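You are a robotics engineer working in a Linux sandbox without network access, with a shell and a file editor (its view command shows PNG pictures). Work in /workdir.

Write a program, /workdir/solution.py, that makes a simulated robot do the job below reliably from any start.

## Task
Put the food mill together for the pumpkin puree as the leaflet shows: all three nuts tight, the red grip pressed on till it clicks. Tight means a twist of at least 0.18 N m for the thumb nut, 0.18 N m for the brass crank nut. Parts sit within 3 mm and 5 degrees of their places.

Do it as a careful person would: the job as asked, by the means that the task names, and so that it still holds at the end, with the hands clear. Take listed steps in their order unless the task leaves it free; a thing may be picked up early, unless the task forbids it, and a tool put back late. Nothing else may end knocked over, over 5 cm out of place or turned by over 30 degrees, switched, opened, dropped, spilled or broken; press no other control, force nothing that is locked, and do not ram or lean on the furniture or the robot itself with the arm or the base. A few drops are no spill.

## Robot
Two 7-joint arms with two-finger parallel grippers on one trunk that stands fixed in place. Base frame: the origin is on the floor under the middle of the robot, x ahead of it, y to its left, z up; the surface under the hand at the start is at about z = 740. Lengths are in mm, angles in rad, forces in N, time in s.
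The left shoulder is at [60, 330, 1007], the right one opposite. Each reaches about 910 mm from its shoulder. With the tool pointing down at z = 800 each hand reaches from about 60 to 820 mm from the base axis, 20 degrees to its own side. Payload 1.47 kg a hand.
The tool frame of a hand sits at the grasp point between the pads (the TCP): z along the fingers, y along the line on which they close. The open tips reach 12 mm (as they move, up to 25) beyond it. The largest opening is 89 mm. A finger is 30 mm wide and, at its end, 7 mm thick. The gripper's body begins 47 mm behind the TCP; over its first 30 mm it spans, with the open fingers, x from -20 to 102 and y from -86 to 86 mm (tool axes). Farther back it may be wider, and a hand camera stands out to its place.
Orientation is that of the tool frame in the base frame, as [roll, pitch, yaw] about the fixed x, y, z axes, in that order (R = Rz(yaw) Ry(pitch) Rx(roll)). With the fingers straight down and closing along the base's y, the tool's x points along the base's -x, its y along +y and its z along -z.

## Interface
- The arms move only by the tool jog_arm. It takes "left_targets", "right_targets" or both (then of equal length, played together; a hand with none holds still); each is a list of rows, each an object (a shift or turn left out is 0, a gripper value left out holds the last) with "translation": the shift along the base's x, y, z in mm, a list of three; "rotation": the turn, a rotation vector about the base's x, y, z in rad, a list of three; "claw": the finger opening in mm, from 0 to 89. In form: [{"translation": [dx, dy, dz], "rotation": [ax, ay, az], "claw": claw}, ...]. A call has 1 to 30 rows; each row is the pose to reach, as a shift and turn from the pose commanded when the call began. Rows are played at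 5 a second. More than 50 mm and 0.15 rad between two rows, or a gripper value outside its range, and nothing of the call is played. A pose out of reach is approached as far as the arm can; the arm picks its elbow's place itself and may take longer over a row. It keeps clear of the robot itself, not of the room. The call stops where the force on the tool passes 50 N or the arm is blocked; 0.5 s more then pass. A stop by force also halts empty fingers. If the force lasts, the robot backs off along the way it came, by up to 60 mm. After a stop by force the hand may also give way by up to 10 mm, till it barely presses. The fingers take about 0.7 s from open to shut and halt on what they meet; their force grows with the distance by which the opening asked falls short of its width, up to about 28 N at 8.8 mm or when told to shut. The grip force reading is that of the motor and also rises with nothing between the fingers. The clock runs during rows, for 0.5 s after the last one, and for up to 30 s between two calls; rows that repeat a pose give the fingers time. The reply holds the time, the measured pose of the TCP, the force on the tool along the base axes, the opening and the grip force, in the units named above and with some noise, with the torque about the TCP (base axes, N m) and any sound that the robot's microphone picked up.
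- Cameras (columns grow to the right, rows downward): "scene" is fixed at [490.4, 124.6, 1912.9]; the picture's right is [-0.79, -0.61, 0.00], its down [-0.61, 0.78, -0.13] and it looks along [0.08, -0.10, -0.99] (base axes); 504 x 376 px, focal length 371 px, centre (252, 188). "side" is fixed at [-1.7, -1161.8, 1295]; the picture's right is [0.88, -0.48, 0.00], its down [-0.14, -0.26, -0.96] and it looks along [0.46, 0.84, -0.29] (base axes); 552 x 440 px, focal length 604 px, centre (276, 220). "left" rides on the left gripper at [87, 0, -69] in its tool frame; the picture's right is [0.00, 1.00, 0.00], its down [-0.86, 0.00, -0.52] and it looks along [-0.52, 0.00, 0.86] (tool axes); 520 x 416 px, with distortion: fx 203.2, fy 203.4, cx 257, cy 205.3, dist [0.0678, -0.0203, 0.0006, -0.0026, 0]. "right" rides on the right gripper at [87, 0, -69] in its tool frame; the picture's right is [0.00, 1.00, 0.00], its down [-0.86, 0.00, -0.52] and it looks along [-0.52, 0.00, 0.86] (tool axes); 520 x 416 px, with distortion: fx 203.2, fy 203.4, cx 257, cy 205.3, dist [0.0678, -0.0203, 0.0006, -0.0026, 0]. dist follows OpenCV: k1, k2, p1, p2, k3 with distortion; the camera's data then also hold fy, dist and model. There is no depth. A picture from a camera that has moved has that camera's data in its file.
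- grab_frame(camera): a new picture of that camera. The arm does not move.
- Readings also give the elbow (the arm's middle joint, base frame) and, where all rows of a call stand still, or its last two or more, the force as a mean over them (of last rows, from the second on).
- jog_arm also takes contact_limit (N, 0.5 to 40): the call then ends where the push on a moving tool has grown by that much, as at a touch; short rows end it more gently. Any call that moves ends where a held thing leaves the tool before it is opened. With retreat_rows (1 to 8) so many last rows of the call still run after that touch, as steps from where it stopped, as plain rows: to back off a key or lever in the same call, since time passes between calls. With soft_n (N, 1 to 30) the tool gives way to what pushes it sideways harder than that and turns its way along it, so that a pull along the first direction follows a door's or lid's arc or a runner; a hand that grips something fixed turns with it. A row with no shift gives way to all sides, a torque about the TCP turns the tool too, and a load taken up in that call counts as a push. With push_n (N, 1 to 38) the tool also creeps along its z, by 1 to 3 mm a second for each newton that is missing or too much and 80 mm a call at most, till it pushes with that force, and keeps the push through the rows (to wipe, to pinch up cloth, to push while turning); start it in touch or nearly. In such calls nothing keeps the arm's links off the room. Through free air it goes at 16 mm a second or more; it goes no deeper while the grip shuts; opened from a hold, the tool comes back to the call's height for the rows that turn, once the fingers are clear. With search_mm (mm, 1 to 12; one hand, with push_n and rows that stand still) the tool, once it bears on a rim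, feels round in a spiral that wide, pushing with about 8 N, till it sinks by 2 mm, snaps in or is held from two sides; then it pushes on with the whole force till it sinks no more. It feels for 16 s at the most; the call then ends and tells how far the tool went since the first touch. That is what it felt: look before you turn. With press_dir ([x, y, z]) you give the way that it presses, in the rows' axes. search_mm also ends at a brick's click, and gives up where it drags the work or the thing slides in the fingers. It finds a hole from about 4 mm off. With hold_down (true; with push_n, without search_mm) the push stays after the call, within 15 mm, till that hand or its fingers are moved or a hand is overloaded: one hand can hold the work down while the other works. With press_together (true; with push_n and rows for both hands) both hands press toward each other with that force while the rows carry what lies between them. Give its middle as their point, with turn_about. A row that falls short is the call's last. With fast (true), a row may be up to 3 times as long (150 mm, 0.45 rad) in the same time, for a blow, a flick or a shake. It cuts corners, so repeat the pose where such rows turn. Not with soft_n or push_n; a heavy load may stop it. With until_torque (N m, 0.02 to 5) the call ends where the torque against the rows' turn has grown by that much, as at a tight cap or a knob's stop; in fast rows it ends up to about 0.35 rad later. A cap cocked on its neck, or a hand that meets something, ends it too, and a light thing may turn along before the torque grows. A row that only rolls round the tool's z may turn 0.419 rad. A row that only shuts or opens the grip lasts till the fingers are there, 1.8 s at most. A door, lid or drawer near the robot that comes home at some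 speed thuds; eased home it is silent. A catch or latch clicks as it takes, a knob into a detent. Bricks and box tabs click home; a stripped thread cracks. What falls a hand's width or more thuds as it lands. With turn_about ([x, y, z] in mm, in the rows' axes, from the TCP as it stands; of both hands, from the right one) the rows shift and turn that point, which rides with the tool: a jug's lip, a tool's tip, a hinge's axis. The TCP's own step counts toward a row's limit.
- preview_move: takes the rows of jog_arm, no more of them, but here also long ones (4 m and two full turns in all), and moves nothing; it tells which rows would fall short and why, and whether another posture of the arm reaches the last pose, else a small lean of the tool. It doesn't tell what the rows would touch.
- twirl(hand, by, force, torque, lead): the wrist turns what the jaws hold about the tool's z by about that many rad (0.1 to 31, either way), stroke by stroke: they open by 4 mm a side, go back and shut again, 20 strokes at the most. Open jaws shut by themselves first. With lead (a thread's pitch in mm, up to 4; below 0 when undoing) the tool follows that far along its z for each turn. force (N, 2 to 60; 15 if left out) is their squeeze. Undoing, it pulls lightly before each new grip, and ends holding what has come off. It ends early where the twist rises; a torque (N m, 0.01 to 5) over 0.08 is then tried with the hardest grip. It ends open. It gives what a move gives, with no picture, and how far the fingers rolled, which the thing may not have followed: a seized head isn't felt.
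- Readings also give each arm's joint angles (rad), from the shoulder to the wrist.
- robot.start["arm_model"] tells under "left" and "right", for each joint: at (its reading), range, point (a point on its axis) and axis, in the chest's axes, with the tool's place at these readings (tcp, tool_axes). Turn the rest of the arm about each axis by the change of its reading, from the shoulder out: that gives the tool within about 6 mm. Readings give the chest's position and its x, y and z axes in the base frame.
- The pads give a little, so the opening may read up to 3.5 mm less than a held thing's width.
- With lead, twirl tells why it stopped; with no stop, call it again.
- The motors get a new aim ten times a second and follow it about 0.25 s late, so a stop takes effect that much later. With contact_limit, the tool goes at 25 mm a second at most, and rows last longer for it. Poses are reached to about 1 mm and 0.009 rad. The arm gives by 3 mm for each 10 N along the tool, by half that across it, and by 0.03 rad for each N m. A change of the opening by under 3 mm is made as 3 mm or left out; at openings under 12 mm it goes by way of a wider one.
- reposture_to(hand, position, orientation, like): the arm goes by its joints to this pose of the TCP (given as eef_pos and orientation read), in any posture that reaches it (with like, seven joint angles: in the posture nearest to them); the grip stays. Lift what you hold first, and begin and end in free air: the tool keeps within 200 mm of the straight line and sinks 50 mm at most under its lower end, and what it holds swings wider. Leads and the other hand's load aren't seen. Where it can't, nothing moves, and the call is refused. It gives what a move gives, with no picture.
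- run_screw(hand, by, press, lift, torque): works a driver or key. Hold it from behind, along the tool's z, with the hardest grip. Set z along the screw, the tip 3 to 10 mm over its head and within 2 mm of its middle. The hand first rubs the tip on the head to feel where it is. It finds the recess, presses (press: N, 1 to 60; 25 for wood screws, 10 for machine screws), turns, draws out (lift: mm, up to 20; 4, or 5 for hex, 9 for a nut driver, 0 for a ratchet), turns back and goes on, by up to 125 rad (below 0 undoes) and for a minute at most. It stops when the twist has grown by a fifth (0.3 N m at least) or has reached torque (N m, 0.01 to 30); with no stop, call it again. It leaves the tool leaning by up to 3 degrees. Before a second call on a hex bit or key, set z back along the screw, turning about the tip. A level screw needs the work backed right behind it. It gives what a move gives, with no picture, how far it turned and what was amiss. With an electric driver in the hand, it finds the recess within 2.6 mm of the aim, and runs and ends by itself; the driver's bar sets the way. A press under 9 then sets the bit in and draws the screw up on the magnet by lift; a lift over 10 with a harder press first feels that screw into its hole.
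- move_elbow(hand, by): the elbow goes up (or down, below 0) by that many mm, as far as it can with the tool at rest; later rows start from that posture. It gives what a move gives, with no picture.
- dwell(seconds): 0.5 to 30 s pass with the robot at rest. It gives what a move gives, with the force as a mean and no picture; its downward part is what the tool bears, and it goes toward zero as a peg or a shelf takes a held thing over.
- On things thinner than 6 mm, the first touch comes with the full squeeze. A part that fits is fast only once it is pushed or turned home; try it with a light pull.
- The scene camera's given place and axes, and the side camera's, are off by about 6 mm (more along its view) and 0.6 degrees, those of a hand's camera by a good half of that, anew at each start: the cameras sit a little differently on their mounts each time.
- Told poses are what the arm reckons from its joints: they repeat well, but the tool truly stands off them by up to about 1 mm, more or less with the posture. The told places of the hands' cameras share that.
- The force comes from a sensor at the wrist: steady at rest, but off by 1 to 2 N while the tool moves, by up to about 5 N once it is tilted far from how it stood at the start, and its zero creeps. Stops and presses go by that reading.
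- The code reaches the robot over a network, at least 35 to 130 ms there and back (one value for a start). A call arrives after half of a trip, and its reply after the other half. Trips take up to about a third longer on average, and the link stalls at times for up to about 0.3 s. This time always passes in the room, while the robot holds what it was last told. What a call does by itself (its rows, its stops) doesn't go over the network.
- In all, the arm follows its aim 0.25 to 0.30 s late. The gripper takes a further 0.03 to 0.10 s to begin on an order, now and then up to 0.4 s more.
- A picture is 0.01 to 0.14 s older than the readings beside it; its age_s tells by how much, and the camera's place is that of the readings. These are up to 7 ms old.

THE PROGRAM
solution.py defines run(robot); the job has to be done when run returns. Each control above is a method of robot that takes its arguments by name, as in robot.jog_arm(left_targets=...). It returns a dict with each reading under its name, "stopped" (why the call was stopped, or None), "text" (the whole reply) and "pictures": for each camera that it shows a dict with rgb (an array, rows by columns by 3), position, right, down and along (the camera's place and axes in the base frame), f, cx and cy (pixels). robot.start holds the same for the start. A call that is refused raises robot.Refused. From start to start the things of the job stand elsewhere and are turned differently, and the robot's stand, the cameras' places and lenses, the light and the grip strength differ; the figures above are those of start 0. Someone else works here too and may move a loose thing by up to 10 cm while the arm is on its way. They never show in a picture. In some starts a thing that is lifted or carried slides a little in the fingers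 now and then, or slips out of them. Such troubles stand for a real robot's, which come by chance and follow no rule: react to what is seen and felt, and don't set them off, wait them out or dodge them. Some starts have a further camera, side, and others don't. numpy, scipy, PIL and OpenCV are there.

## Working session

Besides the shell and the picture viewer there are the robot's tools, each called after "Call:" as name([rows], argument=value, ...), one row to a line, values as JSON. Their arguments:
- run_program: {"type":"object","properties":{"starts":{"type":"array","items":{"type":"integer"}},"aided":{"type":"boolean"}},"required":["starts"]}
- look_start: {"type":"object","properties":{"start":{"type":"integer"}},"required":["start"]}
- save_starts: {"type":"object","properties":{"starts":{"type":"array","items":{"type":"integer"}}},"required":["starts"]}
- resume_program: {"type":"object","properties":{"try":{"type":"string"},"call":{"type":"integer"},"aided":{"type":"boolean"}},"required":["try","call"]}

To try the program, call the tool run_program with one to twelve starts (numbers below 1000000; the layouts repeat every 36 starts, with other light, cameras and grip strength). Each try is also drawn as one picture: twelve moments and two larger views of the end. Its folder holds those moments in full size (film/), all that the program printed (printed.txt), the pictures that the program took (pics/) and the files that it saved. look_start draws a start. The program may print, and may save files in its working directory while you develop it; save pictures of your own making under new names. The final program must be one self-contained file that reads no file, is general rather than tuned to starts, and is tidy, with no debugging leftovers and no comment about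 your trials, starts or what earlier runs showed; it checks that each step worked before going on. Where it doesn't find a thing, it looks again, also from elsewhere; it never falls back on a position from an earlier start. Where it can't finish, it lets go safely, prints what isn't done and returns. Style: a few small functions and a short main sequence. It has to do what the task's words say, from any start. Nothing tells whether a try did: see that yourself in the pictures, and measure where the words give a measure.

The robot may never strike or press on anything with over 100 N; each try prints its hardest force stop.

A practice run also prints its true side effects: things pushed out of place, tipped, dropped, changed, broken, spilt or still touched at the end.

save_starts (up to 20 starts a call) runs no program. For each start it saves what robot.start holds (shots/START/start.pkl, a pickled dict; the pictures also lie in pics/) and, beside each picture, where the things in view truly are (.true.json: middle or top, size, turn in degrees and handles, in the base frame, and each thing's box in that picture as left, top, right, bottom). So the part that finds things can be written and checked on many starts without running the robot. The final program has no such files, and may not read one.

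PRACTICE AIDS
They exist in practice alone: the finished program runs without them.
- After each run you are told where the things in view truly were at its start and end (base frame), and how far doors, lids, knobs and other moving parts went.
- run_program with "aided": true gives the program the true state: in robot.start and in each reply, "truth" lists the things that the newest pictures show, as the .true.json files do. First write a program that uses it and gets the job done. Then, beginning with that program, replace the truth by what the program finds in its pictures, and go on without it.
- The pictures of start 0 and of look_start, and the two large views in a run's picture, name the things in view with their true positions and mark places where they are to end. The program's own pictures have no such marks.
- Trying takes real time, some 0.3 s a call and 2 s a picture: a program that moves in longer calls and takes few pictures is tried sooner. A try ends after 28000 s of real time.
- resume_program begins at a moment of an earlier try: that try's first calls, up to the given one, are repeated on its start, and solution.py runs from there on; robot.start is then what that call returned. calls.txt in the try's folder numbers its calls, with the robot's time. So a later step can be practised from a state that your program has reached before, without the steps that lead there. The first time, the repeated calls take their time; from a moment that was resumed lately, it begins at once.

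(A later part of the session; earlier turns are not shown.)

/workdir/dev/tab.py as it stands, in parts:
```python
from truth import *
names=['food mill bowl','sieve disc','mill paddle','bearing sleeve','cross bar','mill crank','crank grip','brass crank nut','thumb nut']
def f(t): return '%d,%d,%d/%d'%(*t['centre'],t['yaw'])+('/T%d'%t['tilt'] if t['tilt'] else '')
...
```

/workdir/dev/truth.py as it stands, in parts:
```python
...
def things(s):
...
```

```bash
cd /workdir && cat dev/vis0.py && cat dev/ex0.py && cat dev/ex1.py && cat solution.py
```

```text
import numpy as np, cv2, pickle
from scipy.spatial.transform import Rotation as Rot
np.set_printoptions(precision=2,suppress=True,linewidth=200)
def rv(v): return Rot.from_rotvec(v).as_matrix()
def rz(a): return rv([0,0,a])
def T(p=(0,0,0),R=np.eye(3)):
    M=np.eye(4); M[:3,:3]=R; M[:3,3]=p; return M
def ap(M,P): return P@M[:3,:3].T+M[:3,3]
inv=np.linalg.inv
class View:
    def __init__(s,pic):
        s.rgb=pic['rgb']; s.k=pic; s.cam=pic.get('cam')
        R=np.array([pic['right'],pic['down'],pic['along']]).T
        s.told=T(pic['position'],Rot.from_matrix(R).as_matrix()); s.fix=np.eye(4)
        s.img=np.log(cv2.GaussianBlur(s.rgb.astype(np.float32),(0,0),0.7)+25)
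    @property
    def M(s): return s.told@s.fix
    def project(s,P):
        q=ap(inv(s.M),P); z=np.maximum(q[...,2],1); x,y=q[...,0]/z,q[...,1]/z
        k1,k2,p1,p2,_=s.k.get('dist',[0]*5); r=np.minimum(x*x+y*y,3); g=1+k1*r+k2*r*r
        return np.stack([(x*g+2*p1*x*y+p2*(r+2*x*x))*s.k['f']+s.k['cx'],(y*g+2*p2*x*y+p1*(r+2*y*y))*s.k.get('fy',s.k['f'])+s.k['cy']],-1)
    def ray(s,uv):
        K=np.array([[s.k['f'],0,s.k['cx']],[0,s.k.get('fy',s.k['f']),s.k['cy']],[0,0,1]])
        x=cv2.undistortPoints(np.array(uv,float).reshape(-1,1,2),K,np.array(s.k.get('dist',[0.]*5)))[:,0]
        d=np.c_[x,np.ones(len(x))]@s.M[:3,:3].T
        return d/np.linalg.norm(d,axis=1)[:,None]
    def at(s,uv,z):
        d=s.ray(uv); c=s.M[:3,3]; return c+d*((z-c[2])/d[:,2])[:,None]
def cone(z0,z1,r0,r1=None,x=0,y=0,hole=False,rims=(0,1),n=40,side=True): return dict(k='c',z=(z0,z1),r=(r0,r0 if r1 is None else r1),c=np.array([x,y,0.]),hole=hole,rims=rims,n=n,side=side)
def box(x0,x1,y0,y1,z0,z1,hole=False,n=(20,8,2)): return dict(k='b',lo=np.array([x0,y0,z0],float),hi=np.array([x1,y1,z1],float),hole=hole,n=n)
def curve(P): return dict(k='p',P=np.array(P,float),hole=False)
def edges(shape,eye):
    Ps,Ts=[],[]
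    for q in shape:
        if q['k']=='c':
            a=np.arange(q['n'])*2*np.pi/q['n']; u=np.c_[np.cos(a),np.sin(a),0*a]
            for i in q['rims']:
                Ps.append(q['c']+u*q['r'][i]+[0,0,q['z'][i]]); Ts.append(np.cross([0,0,1],u))
            if not q['hole'] and q['side']:
                e=eye-q['c']; sl=(q['r'][1]-q['r'][0])/(q['z'][1]-q['z'][0])
                c=np.clip((q['r'][0]+sl*(e[2]-q['z'][0]))/np.hypot(*e[:2]),-1,1)
                for sg in(-1,1):
                    b=np.arctan2(e[1],e[0])+sg*np.arccos(c); u=np.array([np.cos(b),np.sin(b),0])
                    A,B=[q['c']+u*q['r'][i]+[0,0,q['z'][i]] for i in(0,1)]
                    t=np.linspace(.15,.85,8)[:,None]; Ps.append(A+(B-A)*t); Ts.append((B-A)+0*t)
        elif q['k']=='b':
            for ax in range(3):
                o=[i for i in range(3) if i!=ax]; t=(np.arange(q['n'][ax])+1)/(q['n'][ax]+1)
                for a in('lo','hi'):
                    for b in('lo','hi'):
                        P=np.zeros((len(t),3)); P[:,ax]=q['lo'][ax]+t*(q['hi'][ax]-q['lo'][ax]); P[:,o[0]]=q[a][o[0]]; P[:,o[1]]=q[b][o[1]]
                        Ps.append(P); Ts.append(np.eye(3)[ax]+0*P)
        else:
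            Ps.append((q['P'][1:]+q['P'][:-1])/2); Ts.append(np.diff(q['P'],axis=0))
    P,Tn=np.vstack(Ps),np.vstack(Ts)
    return P,Tn/np.linalg.norm(Tn,axis=1)[:,None]
def inside(shape,P):
    out=np.zeros(P.shape[:-1],bool)
    for q in shape:
        m=0.15 if q['hole'] else -0.15
        if q['k']=='c':
            w=(P[...,2]>q['z'][0]-abs(m))&(P[...,2]<q['z'][1]+m)&(np.hypot(P[...,0]-q['c'][0],P[...,1]-q['c'][1])<np.interp(P[...,2],q['z'],q['r'])+m)
        elif q['k']=='b': w=((P>q['lo']-m)&(P<q['hi']+m)).all(-1)
        else: continue
        out=out&~w if q['hole'] else out|w
    return out
STEPS=np.geomspace(0.8,150,36)
def visible(shape,P,eye):
    d=eye-P; d/=np.linalg.norm(d,axis=1)[:,None]
    return ~inside(shape,P[:,None]+d[:,None]*STEPS[:,None]).any(1)
def measure(v,P,Tn,reach):
    u=v.project(P); t=v.project(P+Tn*.1)-u; t/=np.linalg.norm(t,axis=1)[:,None]+1e-9; n=np.c_[-t[:,1],t[:,0]]
    s=np.arange(-reach-1,reach+1.01,.5)
    g=0
    for o in(-1,0,1):
        q=(u[:,None]+t[:,None]*o+n[:,None]*s[:,None]).astype(np.float32)
        g=g+cv2.remap(v.img,q[...,0],q[...,1],cv2.INTER_CUBIC,borderMode=cv2.BORDER_REPLICATE)/3
    g=np.linalg.norm(g[:,2:]-g[:,:-2],axis=2); s=s[1:-1]
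    pk=(g[:,1:-1]>=g[:,:-2])&(g[:,1:-1]>g[:,2:])
    sc=np.where(pk,np.sqrt(g[:,1:-1])*np.exp(-.5*(s[1:-1]/(reach*.7))**2),0); i=sc.argmax(1)+1; r=np.arange(len(P))
    a,b,c=g[r,i-1],g[r,i],g[r,i+1]
    off=s[i]+.25*np.clip((a-c)/np.minimum(a-2*b+c,-1e-6),-1,1)
    h,w=v.rgb.shape[:2]
    wt=(sc.max(1)>0)*np.clip((b-.02)/.08,0,1)*((u>3)&(u<[w-4,h-4])).all(1)
    return u,n,off,wt
def fitall(objs,views,calib=True,sched=(8,6,4,3,2,2,1.5,1.5),verbose=True):
    """objs: dict(make(dims)->shape,dims,free dims,M,dof mask,views)"""
    cams=sorted({v.cam for v in views.values()})
    for reach in sched:
        nv=sum(6+len(o['free']) for o in objs)+6*len(cams); H=np.eye(nv)*1e-3; bb=np.zeros(nv); k=0; st=[]
        for o in objs:
            sh=o['make'](**o['dims']); M=o['M']; o['k']=k; ee=[]
            for nm in o['views']:
                v=views[nm]; eye=ap(inv(M),v.M[:3,3]); P,Tn=edges(sh,eye); m=visible(sh,P,eye)
                W=ap(M,P[m]); u,n,off,w=measure(v,W,Tn[m]@M[:3,:3].T,reach)
                w=w*np.maximum(1-(off/(reach*1.0))**2,0)**2
                g=np.stack([((v.project(W+e*.01)-u)*n).sum(1)*100 for e in np.eye(3)],1)
                J=np.zeros((len(W),nv)); J[:,k:k+3]=g; J[:,k+3:k+6]=np.cross(W-M[:3,3],g)/100
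                for j,d in enumerate(o['free']):
                    P2,_=edges(o['make'](**{**o['dims'],d:o['dims'][d]+.01}),eye); J[:,k+6+j]=(((P2-P)[m]@M[:3,:3].T)*g).sum(1)*100
                c=nv-6*len(cams)+6*cams.index(v.cam)
                J[:,c:c+3]=-g@v.M[:3,:3]; J[:,c+3:c+6]=-np.cross(W-v.M[:3,3],g)@v.M[:3,:3]/100
                H+=J.T@(J*w[:,None]); bb+=J.T@(w*off); ee.append((np.sqrt((w*off**2).sum()/w.sum()),w.mean()))
            for j in range(6):
                if not o['dof'][j]: H[k+j,k+j]+=1e9
            for j in range(len(o['free'])): H[k+6+j,k+6+j]+=1
            o['ee']=np.array(ee); k+=6+len(o['free'])
        for j in range(k,nv): H[j,j]+=1 if calib else 1e9
        x=np.linalg.solve(H,bb)
        for o in objs:
            k=o['k']; o['M']=T(o['M'][:3,3]+x[k:k+3],rv(x[k+3:k+6]/100)@o['M'][:3,:3])
            for j,d in enumerate(o['free']): o['dims'][d]+=x[k+6+j]
        for v in views.values():
            c=nv-6*len(cams)+6*cams.index(v.cam); v.fix=v.fix@T(x[c:c+3],rv(x[c+3:c+6]/100))
    if verbose:
        for o in objs: print(o['name'],o['M'][:3,3],Rot.from_matrix(o['M'][:3,:3]).as_euler('xyz',degrees=True),{d:round(float(o['dims'][d]),2) for d in o['free']},o['ee'].mean(0))
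        for c in cams:
            f=[v for v in views.values() if v.cam==c][0].fix; print(c,f[:3,3],np.degrees(Rot.from_matrix(f[:3,:3]).as_rotvec()))
def overlay(v,sh,M,size=None,out=480):
    eye=ap(inv(M),v.M[:3,3]); P,_=edges(sh,eye); u=v.project(ap(M,P[visible(sh,P,eye)]))
    c=(u.min(0)+u.max(0))/2; size=size or np.ptp(u,axis=0).max()+24; s=out/size
    A=np.array([[s,0,out/2-c[0]*s],[0,s,out/2-c[1]*s]]); im=cv2.warpAffine(v.rgb[...,::-1].copy(),A,(out,out),flags=cv2.INTER_CUBIC)
    for q in u*s+A[:,2]: cv2.circle(im,tuple(np.round(q*8).astype(int)),9,(0,255,0),-1,cv2.LINE_AA,3)
    return im
def sheet(ims,cols,name='a'):
    ims=list(ims)+[ims[0]*0]*(-len(ims)%cols)
    cv2.imwrite(f'/workdir/v/{name}.png',np.vstack([np.hstack(ims[i:i+cols]) for i in range(0,len(ims),cols)]))
def tri(views,obs):
    A=np.zeros((3,3)); b=np.zeros(3)
    for nm,uv in obs.items():
        d=views[nm].ray(uv)[0]; Q=np.eye(3)-np.outer(d,d); A+=Q; b+=Q@views[nm].M[:3,3]
    return np.linalg.solve(A,b)
import numpy as np, pickle, time
from scipy.spatial.transform import Rotation as Rot
from PIL import Image
T0=time.time()
LOG=open('log.txt','w')
def log(*a): print(*a,file=LOG,flush=True)
np.set_printoptions(precision=1,suppress=True,linewidth=200)
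def rv(v): return Rot.from_rotvec(v).as_matrix()
def rz(a): return rv([0,0,a])
FLIP=np.diag([1.,-1,-1])
SH={'left':np.array([60,330,1007.]),'right':np.array([60,-330,1007.])}
def wrap(a): return (a+np.pi)%(2*np.pi)-np.pi
def ori(yaw,lean=0,az=0):
    "yaw: heading of camera side; lean: fingers point out toward az"
    return rv(lean*np.array([np.sin(az),-np.cos(az),0]))@rz(yaw)@FLIP
def split(R):
    z=R[:,2]; ax=np.cross([0,0,-1],z); s=np.linalg.norm(ax)
    t=ax/max(s,1e-9)*np.arctan2(s,-z[2]); x=rv(-t)@R[:,0]
    return t,np.arctan2(x[1],x[0])
class B:
    def __init__(s,robot): s.r=robot; s.st=dict(robot.start); s.shots={}; s.cmd={h:s.pose(h) for h in SH}
    def pose(s,h): return np.array(s.st[h+'_eef_pos']), Rot.from_euler('xyz',s.st[h+'_orientation']).as_matrix()
    def az(s,h,p): return np.arctan2(*(np.array(p)-SH[h])[1::-1])
    def call(s,name,h,**kw):
        o=getattr(s.r,name)(**kw); s.st.update(o)
        extra=[l for l in o['text'].split('\n') if l and not l.startswith(('left_','right_','chest','time','stops so','left joints','right joints'))]
        log(name,h,'w%d'%(time.time()-T0),'t',o.get('time'),s.pose(h)[0],'rpy',np.degrees(s.st[h+'_orientation']),'F',s.st[h+'_wrist_force'],'T',s.st[h+'_torque'],'gap',s.st[h+'_finger_gap'],s.st[h+'_grasp_force'],[e[:260] for e in extra] or "")
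        return o
    def move(s,h,p=None,R=None,claw=None,step=45,hold=0,**kw):
        p0,R0=s.cmd[h]; p=p0 if p is None else np.array(p,float); R=R0 if R is None else R
        (t0,y0),(t1,y1)=split(R0),split(R)
        a0,a1=s.az(h,p0),s.az(h,p); y0=a0+wrap(y0-a0); y1=a1+wrap(y1-a1)
        n=int(max(np.linalg.norm(p-p0)/step,(np.linalg.norm(t1-t0)+abs(y1-y0))/0.14))+1
        P=[(p0+(p-p0)*k,rv(t0+(t1-t0)*k)@rz(y0+(y1-y0)*k)@FLIP) for k in np.arange(1,n+1)/n]+[(p,R)]*hold
        for i in range(0,len(P),20):
            p0,R0=s.cmd[h]
            rows=[dict(translation=list(a-p0),rotation=list(Rot.from_matrix(b@R0.T).as_rotvec())) for a,b in P[i:i+20]]
            if claw is not None:
                for q in rows:q['claw']=claw
            o=s.call('jog_arm',h,**{h+'_targets':rows},**kw)
            s.cmd[h]=P[i:i+20][-1]
            if o['stopped'] or 'out of reach' in o['text'] or 'push_n' in kw or 'soft_n' in kw: s.cmd[h]=s.pose(h); break
        return o
    def grip(s,h,c): return s.move(h,claw=c,hold=1)
    def shot(s,c,name):
        o=s.r.grab_frame(camera=c)
        Image.fromarray(o['pictures'][c]['rgb']).save(name+'.png')
        s.shots[name]=dict(o['pictures'][c],truth=o.get('truth'),pose=s.pose(c) if c in('left','right') else None,cam=c)
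        pickle.dump(s.shots,open('shots.pkl','wb'))
        return o
    def look(s,h,tgt,dist,R,name):
        al=R@np.array([-0.517,0,0.856]); cam=np.array(tgt)-al*dist
        s.move(h,cam-R@np.array([87,0,-69.]),R,hold=2); s.shot(h,name)
BX,BY=615.5,-60.0
def pick(b,h,p,yaw,op,cl=0,up=980):
    b.move(h,[*b.cmd[h][0][:2],up]); b.move(h,[p[0],p[1],up],ori(yaw),claw=op)
    b.move(h,[p[0],p[1],p[2]+40]); b.move(h,p,contact_limit=8); b.grip(h,cl)
    b.move(h,[p[0],p[1],up])
def put(b,h,p,yaw,name,above=30,up=980,lim=5):
    b.move(h,[p[0],p[1],up],ori(yaw)); b.move(h,[p[0],p[1],p[2]+above],hold=2); b.shot(h,name+'_a')
    b.move(h,[p[0],p[1],p[2]-3],contact_limit=lim,step=3); log('   expected z',p[2]); b.call('dwell',h,seconds=.5); b.shot(h,name+'_b')
def free(b,h,op,name):
    b.grip(h,op); b.move(h,[*b.cmd[h][0][:2],980],hold=1); o=b.shot(h,name+'_c')
    log(name,[(t['name'],t['centre'],t['yaw'],t['tilt']) for t in o['truth'] if abs(t['centre'][0]-BX)<60 and abs(t['centre'][1]-BY)<120])
def park(b,h): b.move(h,[380,330 if h=='left' else -330,1000],ori(-1.2 if h=='left' else 1.2))
import numpy as np, pickle, time
from scipy.spatial.transform import Rotation as Rot
from PIL import Image
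T0=time.time()
LOG=open('log.txt','w')
def log(*a): print(*a,file=LOG,flush=True)
np.set_printoptions(precision=1,suppress=True,linewidth=200)
def rv(v): return Rot.from_rotvec(v).as_matrix()
def rz(a): return rv([0,0,a])
FLIP=np.diag([1.,-1,-1])
SH={'left':np.array([60,330,1007.]),'right':np.array([60,-330,1007.])}
def wrap(a): return (a+np.pi)%(2*np.pi)-np.pi
def ori(yaw,lean=0,az=0):
    "yaw: heading of camera side; lean: fingers point out toward az"
    return rv(lean*np.array([np.sin(az),-np.cos(az),0]))@rz(yaw)@FLIP
def split(R):
    z=R[:,2]; ax=np.cross([0,0,-1],z); s=np.linalg.norm(ax)
    t=ax/max(s,1e-9)*np.arctan2(s,-z[2]); x=rv(-t)@R[:,0]
    return t,np.arctan2(x[1],x[0])
class B:
    def __init__(s,robot): s.r=robot; s.st=dict(robot.start); s.shots={}; s.cmd={h:s.pose(h) for h in SH}
    def pose(s,h): return np.array(s.st[h+'_eef_pos']), Rot.from_euler('xyz',s.st[h+'_orientation']).as_matrix()
    def az(s,h,p): return np.arctan2(*(np.array(p)-SH[h])[1::-1])
    def call(s,name,h,**kw):
        o=getattr(s.r,name)(**kw); s.st.update(o)
        extra=[l for l in o['text'].split('\n') if l and not l.startswith(('left_','right_','chest','time','stops so','left joints','right joints'))]
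        log(name,h,'w%d'%(time.time()-T0),'t',o.get('time'),s.pose(h)[0],'rpy',np.degrees(s.st[h+'_orientation']),'F',s.st[h+'_wrist_force'],'T',s.st[h+'_torque'],'gap',s.st[h+'_finger_gap'],s.st[h+'_grasp_force'],[e[:260] for e in extra] or "")
        return o
    def move(s,h,p=None,R=None,claw=None,step=45,hold=0,**kw):
        p0,R0=s.cmd[h]; p=p0 if p is None else np.array(p,float); R=R0 if R is None else R
        (t0,y0),(t1,y1)=split(R0),split(R)
        a0,a1=s.az(h,p0),s.az(h,p); y0=a0+wrap(y0-a0); y1=a1+wrap(y1-a1)
        n=int(max(np.linalg.norm(p-p0)/step,(np.linalg.norm(t1-t0)+abs(y1-y0))/0.14))+1
        P=[(p0+(p-p0)*k,rv(t0+(t1-t0)*k)@rz(y0+(y1-y0)*k)@FLIP) for k in np.arange(1,n+1)/n]+[(p,R)]*hold
        for i in range(0,len(P),20):
            p0,R0=s.cmd[h]
            rows=[dict(translation=list(a-p0),rotation=list(Rot.from_matrix(b@R0.T).as_rotvec())) for a,b in P[i:i+20]]
            if claw is not None:
                for q in rows:q['claw']=claw
            o=s.call('jog_arm',h,**{h+'_targets':rows},**kw)
            s.cmd[h]=P[i:i+20][-1]
            if o['stopped'] or 'out of reach' in o['text'] or 'push_n' in kw or 'soft_n' in kw: s.cmd[h]=s.pose(h); break
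        return o
    def grip(s,h,c): return s.move(h,claw=c,hold=1)
    def shot(s,c,name):
        o=s.r.grab_frame(camera=c)
        Image.fromarray(o['pictures'][c]['rgb']).save(name+'.png')
        s.shots[name]=dict(o['pictures'][c],truth=o.get('truth'),pose=s.pose(c) if c in('left','right') else None,cam=c)
        pickle.dump(s.shots,open('shots.pkl','wb'))
        return o
    def look(s,h,tgt,dist,R,name):
        al=R@np.array([-0.517,0,0.856]); cam=np.array(tgt)-al*dist
        s.move(h,cam-R@np.array([87,0,-69.]),R,hold=2); s.shot(h,name)
def run(robot):
    b=B(robot); log(time.ctime())
    t=[t for t in robot.start['truth'] if t['name']=='food mill bowl'][0]; a=np.radians(t['yaw'])
    A=np.array(t['centre'])+rz(a)@[25.5,-11,0]
    def snap(h,p,R,nm): b.move(h,p,R,hold=1); b.shot(h,nm)
    snap('right',[400,-280,1010],ori(0.15,.4,0.15),'r0')
    snap('right',[700,-310,1000],ori(0.0,.54,0.0),'r1')
    b.move('right',[400,-330,1030],ori(0))
    snap('left',[480,0,1010],ori(-.3,.4,-.3),'l0')
    for h in('left','right'):
        d=(A-SH[h])[:2]; n=np.linalg.norm(d); p=[*(SH[h][:2]+d*min(1,640/n)),965]; f=b.az(h,p)
        for i,y in enumerate((0,1.7,-1.7)): snap(h,p,ori(f+y),h[0]+'c%d'%i)
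        if h=='left':
            snap('left',[690,370,1000],ori(0.05,.54,0.05),'l1')
            snap('left',[440,320,1010],ori(0,.4,0),'l2')
    log(time.ctime())
```

```bash
cd /workdir && cat dev/m2.py dev/m4.py dev/up.py dev/truth.py; ls runs/014_start4; python3 dev/up.py a 1 c=3 runs/014_start4/{r0,r1,l0,lc0,lc1,lc2,l1,l2,rc0}.png
```

```text
from vis0 import *
S=pickle.load(open('/workdir/runs/006_start36/shots.pkl','rb')); V={k:View(p) for k,p in S.items()}
for k,v in V.items():
    if v.cam=='right': v.fix=T(np.array([[0,1,0],[-.856,0,-.517],[-.517,0,.856]])@[0,0,-4])
def bowl(rim,ro,ri,zl,rl,rh,sx,tz,tx,tw,sr,sz,t0,ha,hz,h0,h1,hr):
    u=np.array([np.cos(ha/100),np.sin(ha/100),0])
    return [cone(zl,rim,rl+2,ro,rims=(1,),n=80,side=False),cone(zl,rim,rl,ri,hole=True,n=80),cone(zl-4,zl,rh,hole=True,rims=(1,),n=60),
      box(t0,tx,-tw,tw,tz-3,tz,n=(8,8,0)),box(-tx,-t0,-tw,tw,tz-3,tz,n=(8,8,0)),cone(tz,sz,sr,x=sx,rims=(1,),n=12),cone(tz,sz,sr,x=-sx,rims=(1,),n=12)]
def pad(hr,hz,sr,sz,q,qz,tr,R,a0,a1,z0,z1):
    t=np.linspace(0,1,50); a=(a0+(a1-a0)*t)/100; P=np.c_[R*np.cos(a),R*np.sin(a),z0+(z1-z0)*t]
    e=lambda p:np.linspace([p[0]*hr/R,p[1]*hr/R,p[2]],p,10)
    return [cone(0,hz,hr),cone(hz,sz,sr,rims=(1,),n=20),box(-q,q,-q,q,sz,qz,n=(3,3,4)),cone(qz,108,tr,rims=(1,),n=12),curve(P),curve(e(P[0])),curve(e(P[-1]))]
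def tube(r,h,ri,z0): return [cone(z0,h,r),cone(z0-1,h,ri,hole=True,rims=(1,),n=20)]
def disc(r,t,pr): return [cone(0,t,r,n=80,rims=(1,),side=False),cone(t,21,pr,n=20,rims=(1,))]
def bar(l,w,hx,hr,cr): return [box(-l,l,-w,w,0,6,n=(40,6,0))]+[cone(-1,6,r,x=x,hole=True,rims=(1,),n=20) for x,r in[(-hx,hr),(0,cr),(hx,hr)]]
def crank(x0,x1,w,t,q,px,pr): return [box(x0,x1,-w,w,0,t),box(-q,q,-q,q,-1,t,hole=True,n=(4,4,0)),cone(t,25,pr,x=px,n=20,rims=(1,))]
def O(name,make,dims,p,yaw,views,fixed=(),dof=(1,1,0,0,0,1)): return dict(name=name,make=make,dims=dims,free=[d for d in dims if d not in fixed],M=T(p,rz(np.radians(yaw))),dof=dof,views=views)
rnd=(1,1,0,0,0,0)
objs=[O('bowl',bowl,dict(rim=110,ro=88,ri=84,zl=25,rl=60,rh=52,sx=108,tz=113,tx=122,tw=14,sr=2.5,sz=131,t0=86,ha=250,hz=100,h0=1,h1=1,hr=1),[616,-60,740],-89,['bowl%d'%i for i in range(5)],('ha','hz','h0','h1','hr')),
O('pad',pad,dict(hr=13,hz=29,sr=6,sz=88,q=4,qz=96,tr=3,R=55,a0=-220,a1=-10,z0=1,z1=22),[353.5,-200,740],-109,['pad%d'%i for i in range(4)]),
O('sle',tube,dict(r=11,h=47,ri=6.4,z0=0),[433,-41,740],0,['sle%d'%i for i in range(3)],('h','z0'),rnd),
O('bra',tube,dict(r=13,h=15,ri=3,z0=3),[588,-327,748],0,['bra%d'%i for i in range(3)],('h',),rnd),
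O('thu',tube,dict(r=13,h=15,ri=2.7,z0=3),[423,-93,740],0,['sle%d'%i for i in range(3)],('h',),rnd),
O('dis',disc,dict(r=60.5,t=3,pr=6),[525,180,740],0,['dis%d'%i for i in range(3)],(),rnd),
O('bar',bar,dict(l=119,w=14,hx=106,hr=3.5,cr=7),[705,360,755],3,['bar%d'%i for i in range(3)]),
O('cra',crank,dict(x0=-12,x1=79,w=12,t=9,q=4.3,px=66,pr=4),[642,136,740],95,['cra%d'%i for i in range(3)])]
if __name__=='__main__':
    fitall(objs[2:],V); fitall(objs,V,sched=(10,8,8,6,6,4,4,3,2,2,2))
    sheet([overlay(V[o['views'][j]],o['make'](**o['dims']),o['M'],out=400) for o,js in zip(objs,[(0,1,4),(0,1,3),(0,),(0,),(0,),(0,),(0,),(1,)]) for j in js],4)
    pickle.dump({k:v.fix for k,v in V.items()},open('fix36.pkl','wb'))
from m2 import *
for k,f in pickle.load(open('fix36b.pkl','rb')).items(): V[k].fix=f
def C(i,x,y): return ((x-480*(i%4))/3+177,(y-480*(i//4))/3+125)
Mp=T([354.8,-200.6,740],rz(np.radians(-109)))
for nm,uv in [('pad0',C(0,117,214)),('pad0',C(0,327,-5)),('pad1',C(1,542,196)),('pad1',C(1,826,262)),('pad2',C(2,1275,8)),('pad3',C(3,1824,240))]:
    for z in (742,752,762):
        p=ap(inv(Mp),V[nm].at([uv],z)[0]); print(nm,z,np.round([np.hypot(*p[:2]),np.degrees(np.arctan2(p[1],p[0]))],1),end=' | ')
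    print()
objs=[O('pad',pad,dict(hr=13,hz=29.5,sr=5.7,sz=87.4,q=3.7,qz=97,tr=3,R=55,a0=0,a1=357,z0=2,z1=24),[354.8,-200.6,740],-109,['pad%d'%i for i in range(4)],('a0','tr'))]
fitall(objs,V,calib=False,sched=(6,4,4,3,3,2,2,2))
def grip(r0,r1,z1,r2,z2,r3): return [cone(0,z1,r0,r1,rims=(0,)),cone(z1,z2,r1,r2,rims=()),cone(z2,42,r2,r3,rims=(1,))]
ims=[overlay(V[o['views'][j]],o['make'](**o['dims']),o['M'],out=400) for o in objs for j in range(4)]
for yaw in (-154,):
  for R in [Rot.from_euler('yz',[83,yaw],degrees=True),Rot.from_euler('xz',[83,yaw],degrees=True)]: print(R.as_matrix()[:,2])
a=V['gri0'].at([C(10,1135,1282),C(10,1275,1175)],753); print(a)
d=a[1]-a[0]; d/=np.linalg.norm(d); d[2]=.12
R=Rot.align_vectors([d],[[0,0,1]])[0].as_matrix()
o=O('gri',grip,dict(r0=9.5,r1=11,z1=14,r2=14,z2=32,r3=10),[0,0,0],0,['gri0','gri1','gri2'],('z1',),(1,1,1,1,1,1)); o['M']=T(np.array([747,210,753])-21*d,R)
fitall([o],V,calib=False,sched=(6,4,4,3,3,2,2,2)); print(o['M'][:3,2],ap(o['M'],np.array([0,0,21])))
ims+=[overlay(V[n],o['make'](**o['dims']),o['M'],out=400) for n in o['views']]
ims+=[cv2.resize(V['sle0'].rgb[180:240,190:250,::-1],(400,400),interpolation=cv2.INTER_CUBIC)]
sheet(ims,4)
import sys,cv2,numpy as np
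# up.py out scale file[:x0,y0,x1,y1] ...
out=sys.argv[1]; s=float(sys.argv[2]); ims=[]
cols=None
for a in sys.argv[3:]:
    if a.startswith('c='): cols=int(a[2:]); continue
    f,*c=a.split(':'); im=cv2.imread(f)
    if c:
        x0,y0,x1,y1=map(int,c[0].split(',')); im=im[y0:y1,x0:x1]
    ims.append(cv2.resize(im,None,fx=s,fy=s,interpolation=cv2.INTER_CUBIC if s>=1 else cv2.INTER_AREA))
H=max(i.shape[0] for i in ims); W=max(i.shape[1] for i in ims)
cols=cols or len(ims)
rows=(len(ims)+cols-1)//cols
o=np.zeros((H*rows,W*cols,3),np.uint8)
for k,i in enumerate(ims): o[k//cols*H:k//cols*H+i.shape[0],k%cols*W:k%cols*W+i.shape[1]]=i
cv2.imwrite('/workdir/v/'+out+'.png',o)
import json,os
def things(s):
    th={}
    for c in ['scene','left','right','side']:
        f=f'/workdir/shots/{s}/pics/000_{c}.true.json'
        if not os.path.exists(f): continue
        for t in json.load(open(f))['things']:
            th[(t['name'],tuple(t['centre']))]=t
    return [th[k] for k in sorted(th)]
calls.txt
film
film.png
l0.png
l1.png
l2.png
lc0.png
lc1.png
lc2.png
log.txt
pics
printed.txt
r0.png
r1.png
rc0.png
rc1.png
rc2.png
shots.pkl
solution.py
```

View /workdir/v/a.png

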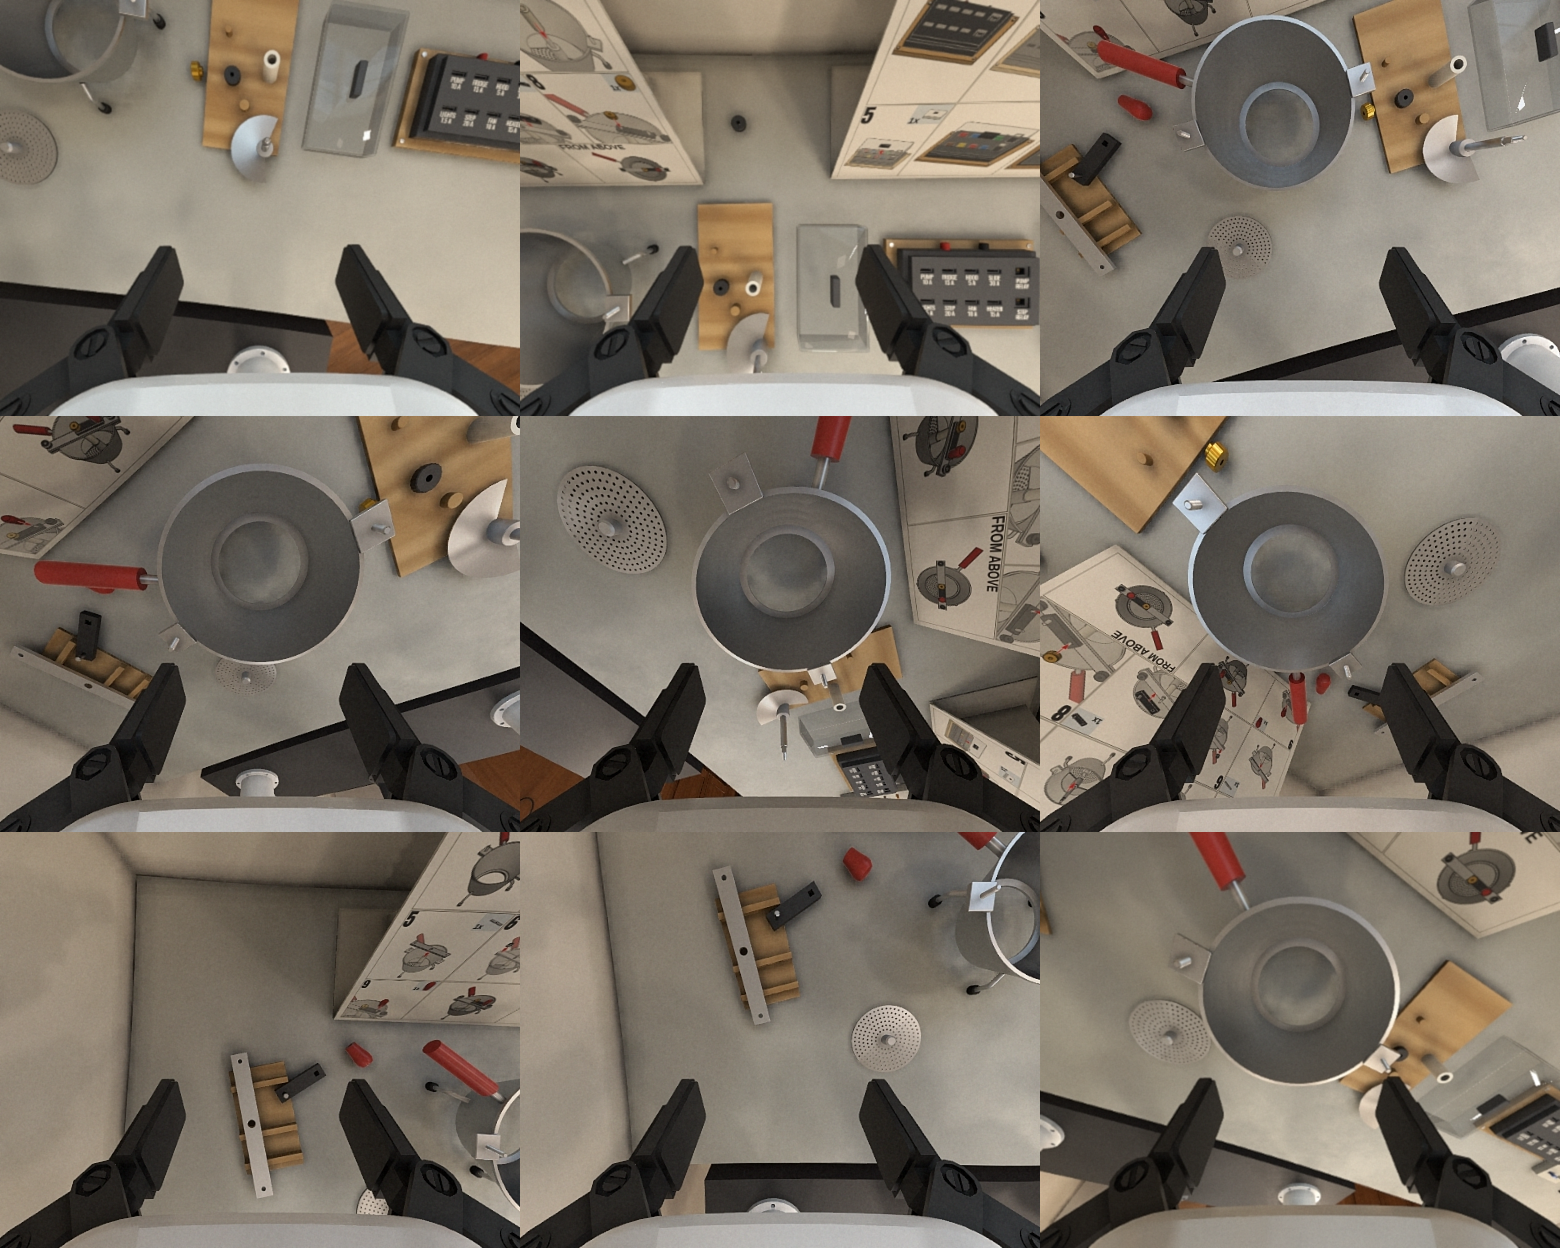

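```bash
cd /workdir && cat dev/tab.py; python3 - <<'E'
import sys; sys.path.insert(0,'dev')
from truth import *
for t in things(4): print(t)
for s in range(36):
    o=[]
    for t in things(s):
        n=t['name']; k={'food mill bowl':'B','sieve disc':'D','paddle':'P','sleeve':'S','cross bar':'X','thumb nut':'t','crank':'C','brass':'b','grip':'G'}
        for a,b in k.items():
            if (a in n and not(a=='crank' and n!='crank')):
                o.append((b,t)); break
    print(s,' '.join('%s%d,%d%s'%(b,*t['centre'][:2],('/%d'%t['tilt'] if t.get('tilt',0)>3 and b!='G' else '')) for b,t in sorted(o,key=lambda x:'BDPSXtCbG'.index(x[0]))))
E
```

```text
from truth import *
names=['food mill bowl','sieve disc','mill paddle','bearing sleeve','cross bar','mill crank','crank grip','brass crank nut','thumb nut']
def f(t): return '%d,%d,%d/%d'%(*t['centre'],t['yaw'])+('/T%d'%t['tilt'] if t['tilt'] else '')
for s in range(37):
    T=things(s)
    print(s,'S' if os.path.exists(f'/workdir/shots/{s}/pics/000_side.png') else '-',' | '.join(n.split()[-1][:3]+' '+' & '.join(f(t) for t in T if t['name']==n) for n in names))
{'name': 'bearing sleeve', 'centre': [611.0, -269.0, 771.0], 'size': [22.0, 22.0, 47.0], 'yaw': 161.0, 'tilt': 0, 'foot_top_z': [748.0, 795.0], 'box': [342, 331, 355, 352]}
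{'name': 'brass crank nut', 'centre': [599.0, -156.0, 752.0], 'size': [26.0, 26.0, 15.0], 'yaw': -172.0, 'tilt': 90, 'foot_top_z': [735.0, 769.0], 'box': [309, 300, 321, 312]}
{'name': 'clear panel cover', 'centre': [605.0, -395.0, 768.0], 'size': [196.0, 110.0, 56.0], 'yaw': 0.0, 'tilt': 0, 'foot_top_z': [740.0, 796.0], 'box': [321, 351, 437, 440]}
{'name': 'crank grip', 'centre': [709.0, 199.0, 753.0], 'size': [28.0, 28.0, 42.0], 'yaw': -26.0, 'tilt': 82, 'foot_top_z': [732.0, 774.0], 'box': [278, 175, 291, 190]}
{'name': 'cross bar', 'centre': [585.0, 376.0, 758.0], 'size': [238.0, 28.0, 6.0], 'yaw': 14.0, 'tilt': 0, 'foot_top_z': [755.0, 761.0], 'box': [174, 130, 251, 178]}
{'name': 'food mill bowl', 'centre': [627.0, 15.0, 806.0], 'size': [289.0, 224.0, 132.0], 'yaw': -90.0, 'tilt': 0, 'foot_top_z': [740.0, 872.0], 'box': [264, 165, 335, 279]}
{'name': 'mill crank', 'centre': [654.0, 295.0, 756.0], 'size': [91.0, 24.0, 25.0], 'yaw': 124.0, 'tilt': 4, 'foot_top_z': [740.0, 772.0]}
{'name': 'mill paddle', 'centre': [500.0, -263.0, 802.0], 'size': [110.0, 78.0, 108.0], 'yaw': -16.0, 'tilt': 0, 'foot_top_z': [748.0, 856.0], 'box': [274, 347, 327, 383]}
{'name': 'mill parts board', 'centre': [615.0, -234.0, 750.0], 'size': [130.0, 250.0, 20.0], 'yaw': -89.0, 'tilt': 0, 'foot_top_z': [740.0, 760.0], 'box': [274, 287, 405, 386]}
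{'name': 'ribbed rest', 'centre': [591.0, 352.0, 747.0], 'size': [100.0, 180.0, 15.0], 'yaw': -76.0, 'tilt': 0, 'foot_top_z': [740.0, 755.0], 'box': [185, 138, 244, 177]}
{'name': 'sieve disc', 'centre': [438.0, 127.0, 750.0], 'size': [121.0, 121.0, 21.0], 'yaw': -101.0, 'tilt': 0, 'foot_top_z': [740.0, 761.0], 'box': [173, 239, 218, 265]}
{'name': 'thumb nut', 'centre': [599.0, -211.0, 755.0], 'size': [26.0, 26.0, 15.0], 'yaw': 3.0, 'tilt': 0, 'foot_top_z': [748.0, 763.0], 'box': [322, 319, 334, 332]}
{'name': 'thumb nut', 'centre': [877.0, -241.0, 747.0], 'size': [26.0, 26.0, 15.0], 'yaw': 149.0, 'tilt': 0, 'foot_top_z': [740.0, 755.0], 'box': [435, 282, 448, 293]}
0 B627,-34 D525,180 P367,-205 S433,-41 X705,360 t423,-93 t716,-316 b588,-327 G747,209
1 B677,-35 D474,80 P625,-275 S747,-172/90 X701,353 t475,-218 t725,-337 b848,-342 G469,247
2 B627,16 D538,213 P631,-243 S759,-210/90 X597,385 t454,38 t483,-236 b863,-291 G643,248
3 B614,55 D545,255 P560,-228 S668,-161 X605,411 t548,-141 t782,-203 b805,-267 G709,281
4 B627,15 D438,127 P500,-263 S611,-269 X585,376 t599,-211 t877,-241 b599,-156/90 G709,199
5 B677,66 D490,223 P686,-142 S849,-202 X680,418 t545,-111/31 t808,-277 b494,87 G604,528
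6 B644,-46 D423,37 P597,-307 S490,-320 X615,325 t668,-309 t817,-312 b485,-93 G650,389
7 B627,-88 D437,29 P565,-340 S419,-236 X552,313 t445,-166 t879,-390 b765,-439 G615,116
8 B627,-35 D438,109 P505,-294 S492,-226 X623,356 t567,-364 t762,-320 b686,-222 G623,155
9 B677,65 D544,259 P873,-242 S484,-27 X709,444 t492,-81 t696,-176 b394,-127 G771,279
10 B677,-34 D641,168 P621,-267 S489,44 X678,325 t525,-62 t550,-303 b787,-370/90 G646,413
11 B628,-38 D545,155 P584,-306 S394,-130 X680,336 t469,-174 t801,-340 b698,-313 G421,215
12 B677,66 D491,230 P625,-175 S527,79 X659,454 t446,-7 t649,-259 b447,-145 G696,256
13 B627,14 D663,227 P470,-242 S584,-269 X726,412 t705,-199 t792,-250 b894,-245 G463,139
14 B727,115 D642,321 P557,-166/18 S903,-149 X715,475 t547,86 t760,-162 b631,-63 G748,344
15 B627,15 D549,210 P510,-196/12 S615,-189 X635,373 t754,-303 t869,-261 b476,-110 G432,-34
16 B637,-91 D456,12 P575,-356 S424,-142 X599,300 t463,-277/24 t689,-351 b879,-341 G602,130
17 B629,9 D531,215 P575,-225 S739,-344 X615,375 t476,-28 t786,-280 b358,-188 G701,252
18 B627,66 D500,267 P629,-197 S374,52 X584,459 t428,-6 t727,-191 b507,-183 G613,290
19 B677,116 D579,310 P627,-146 S444,65 X583,488 t528,-109 t897,-135 b763,-178 G493,95
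20 B677,-85 D501,13 P545,-371 S800,-450 X597,274 t643,-268 t713,-344 b655,-337 G742,104
21 B628,-94 D571,108 P377,-272 S601,-385 X671,271 t474,-113 t623,-338 b671,-292 G456,242
22 B649,60 D468,240 P461,-186 S728,-255 X681,452 t562,-219 t682,-174 b880,-256 G635,298
23 B627,15 D453,170 P533,-234 S464,-249 X613,366 t460,-68 t645,-279 b813,-270 G674,455
24 B668,52 D476,215 P526,-190/11 S679,-255 X684,459 t790,-282 t850,-246 b652,-160 G509,80
25 B677,-35 D506,82 P586,-298 S505,-335 X780,351 t500,-143 t663,-224/17 b506,-255 G646,180
26 B677,15 D511,151 P541,-249 S754,-181 X665,375 t535,-50 t896,-331 b698,-224 G672,212
27 B627,16 D529,222 P441,-244 S421,-49 X546,380 t701,-257 t781,-231 b588,-253 G715,232
28 B619,-47 D576,194 P529,-319 S584,-232 X572,367 t672,-288 t672,-236 b806,-350 G725,229
29 B610,-96 D547,116 P575,-325 S506,-303 X625,295 t368,-197 t669,-408 b811,-403 G443,-100
30 B677,-35 D502,60 P534,-275 S874,-324 X634,337 t490,-62 t716,-222/52 b737,-286 G666,438
31 B644,1 D463,203 P395,-252 S651,-229 X599,373 t600,-309 t732,-203 b494,-68 G652,207
32 B627,-35 D456,98 P389,-296 S414,-50 X664,364 t434,-372/44 t825,-325 b669,-269/15 G652,151
33 B627,11 D439,145 P539,-250 S714,-308 X606,369 t705,-178 t783,-317 b643,-307 G782,260
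34 B677,-35 D596,167 P423,-38 S512,-316/90 X654,323 t620,-218 t799,-258/37 b605,-359 G732,167
35 B469,-3 D607,237 P454,-266/18 S406,-174 X563,409 t655,-253 t717,-34 b822,-283 G692,22
```

```bash
cd /workdir && python3 dev/up.py a 1 c=4 runs/014_start1/{r0,r1,l1}.png runs/014_start10/r1.png runs/014_start14/{r0,r1,l1}.png runs/014_start34/r0.png runs/014_start35/{r0,r1,l0,l2}.png
```

```text
(no output)
```

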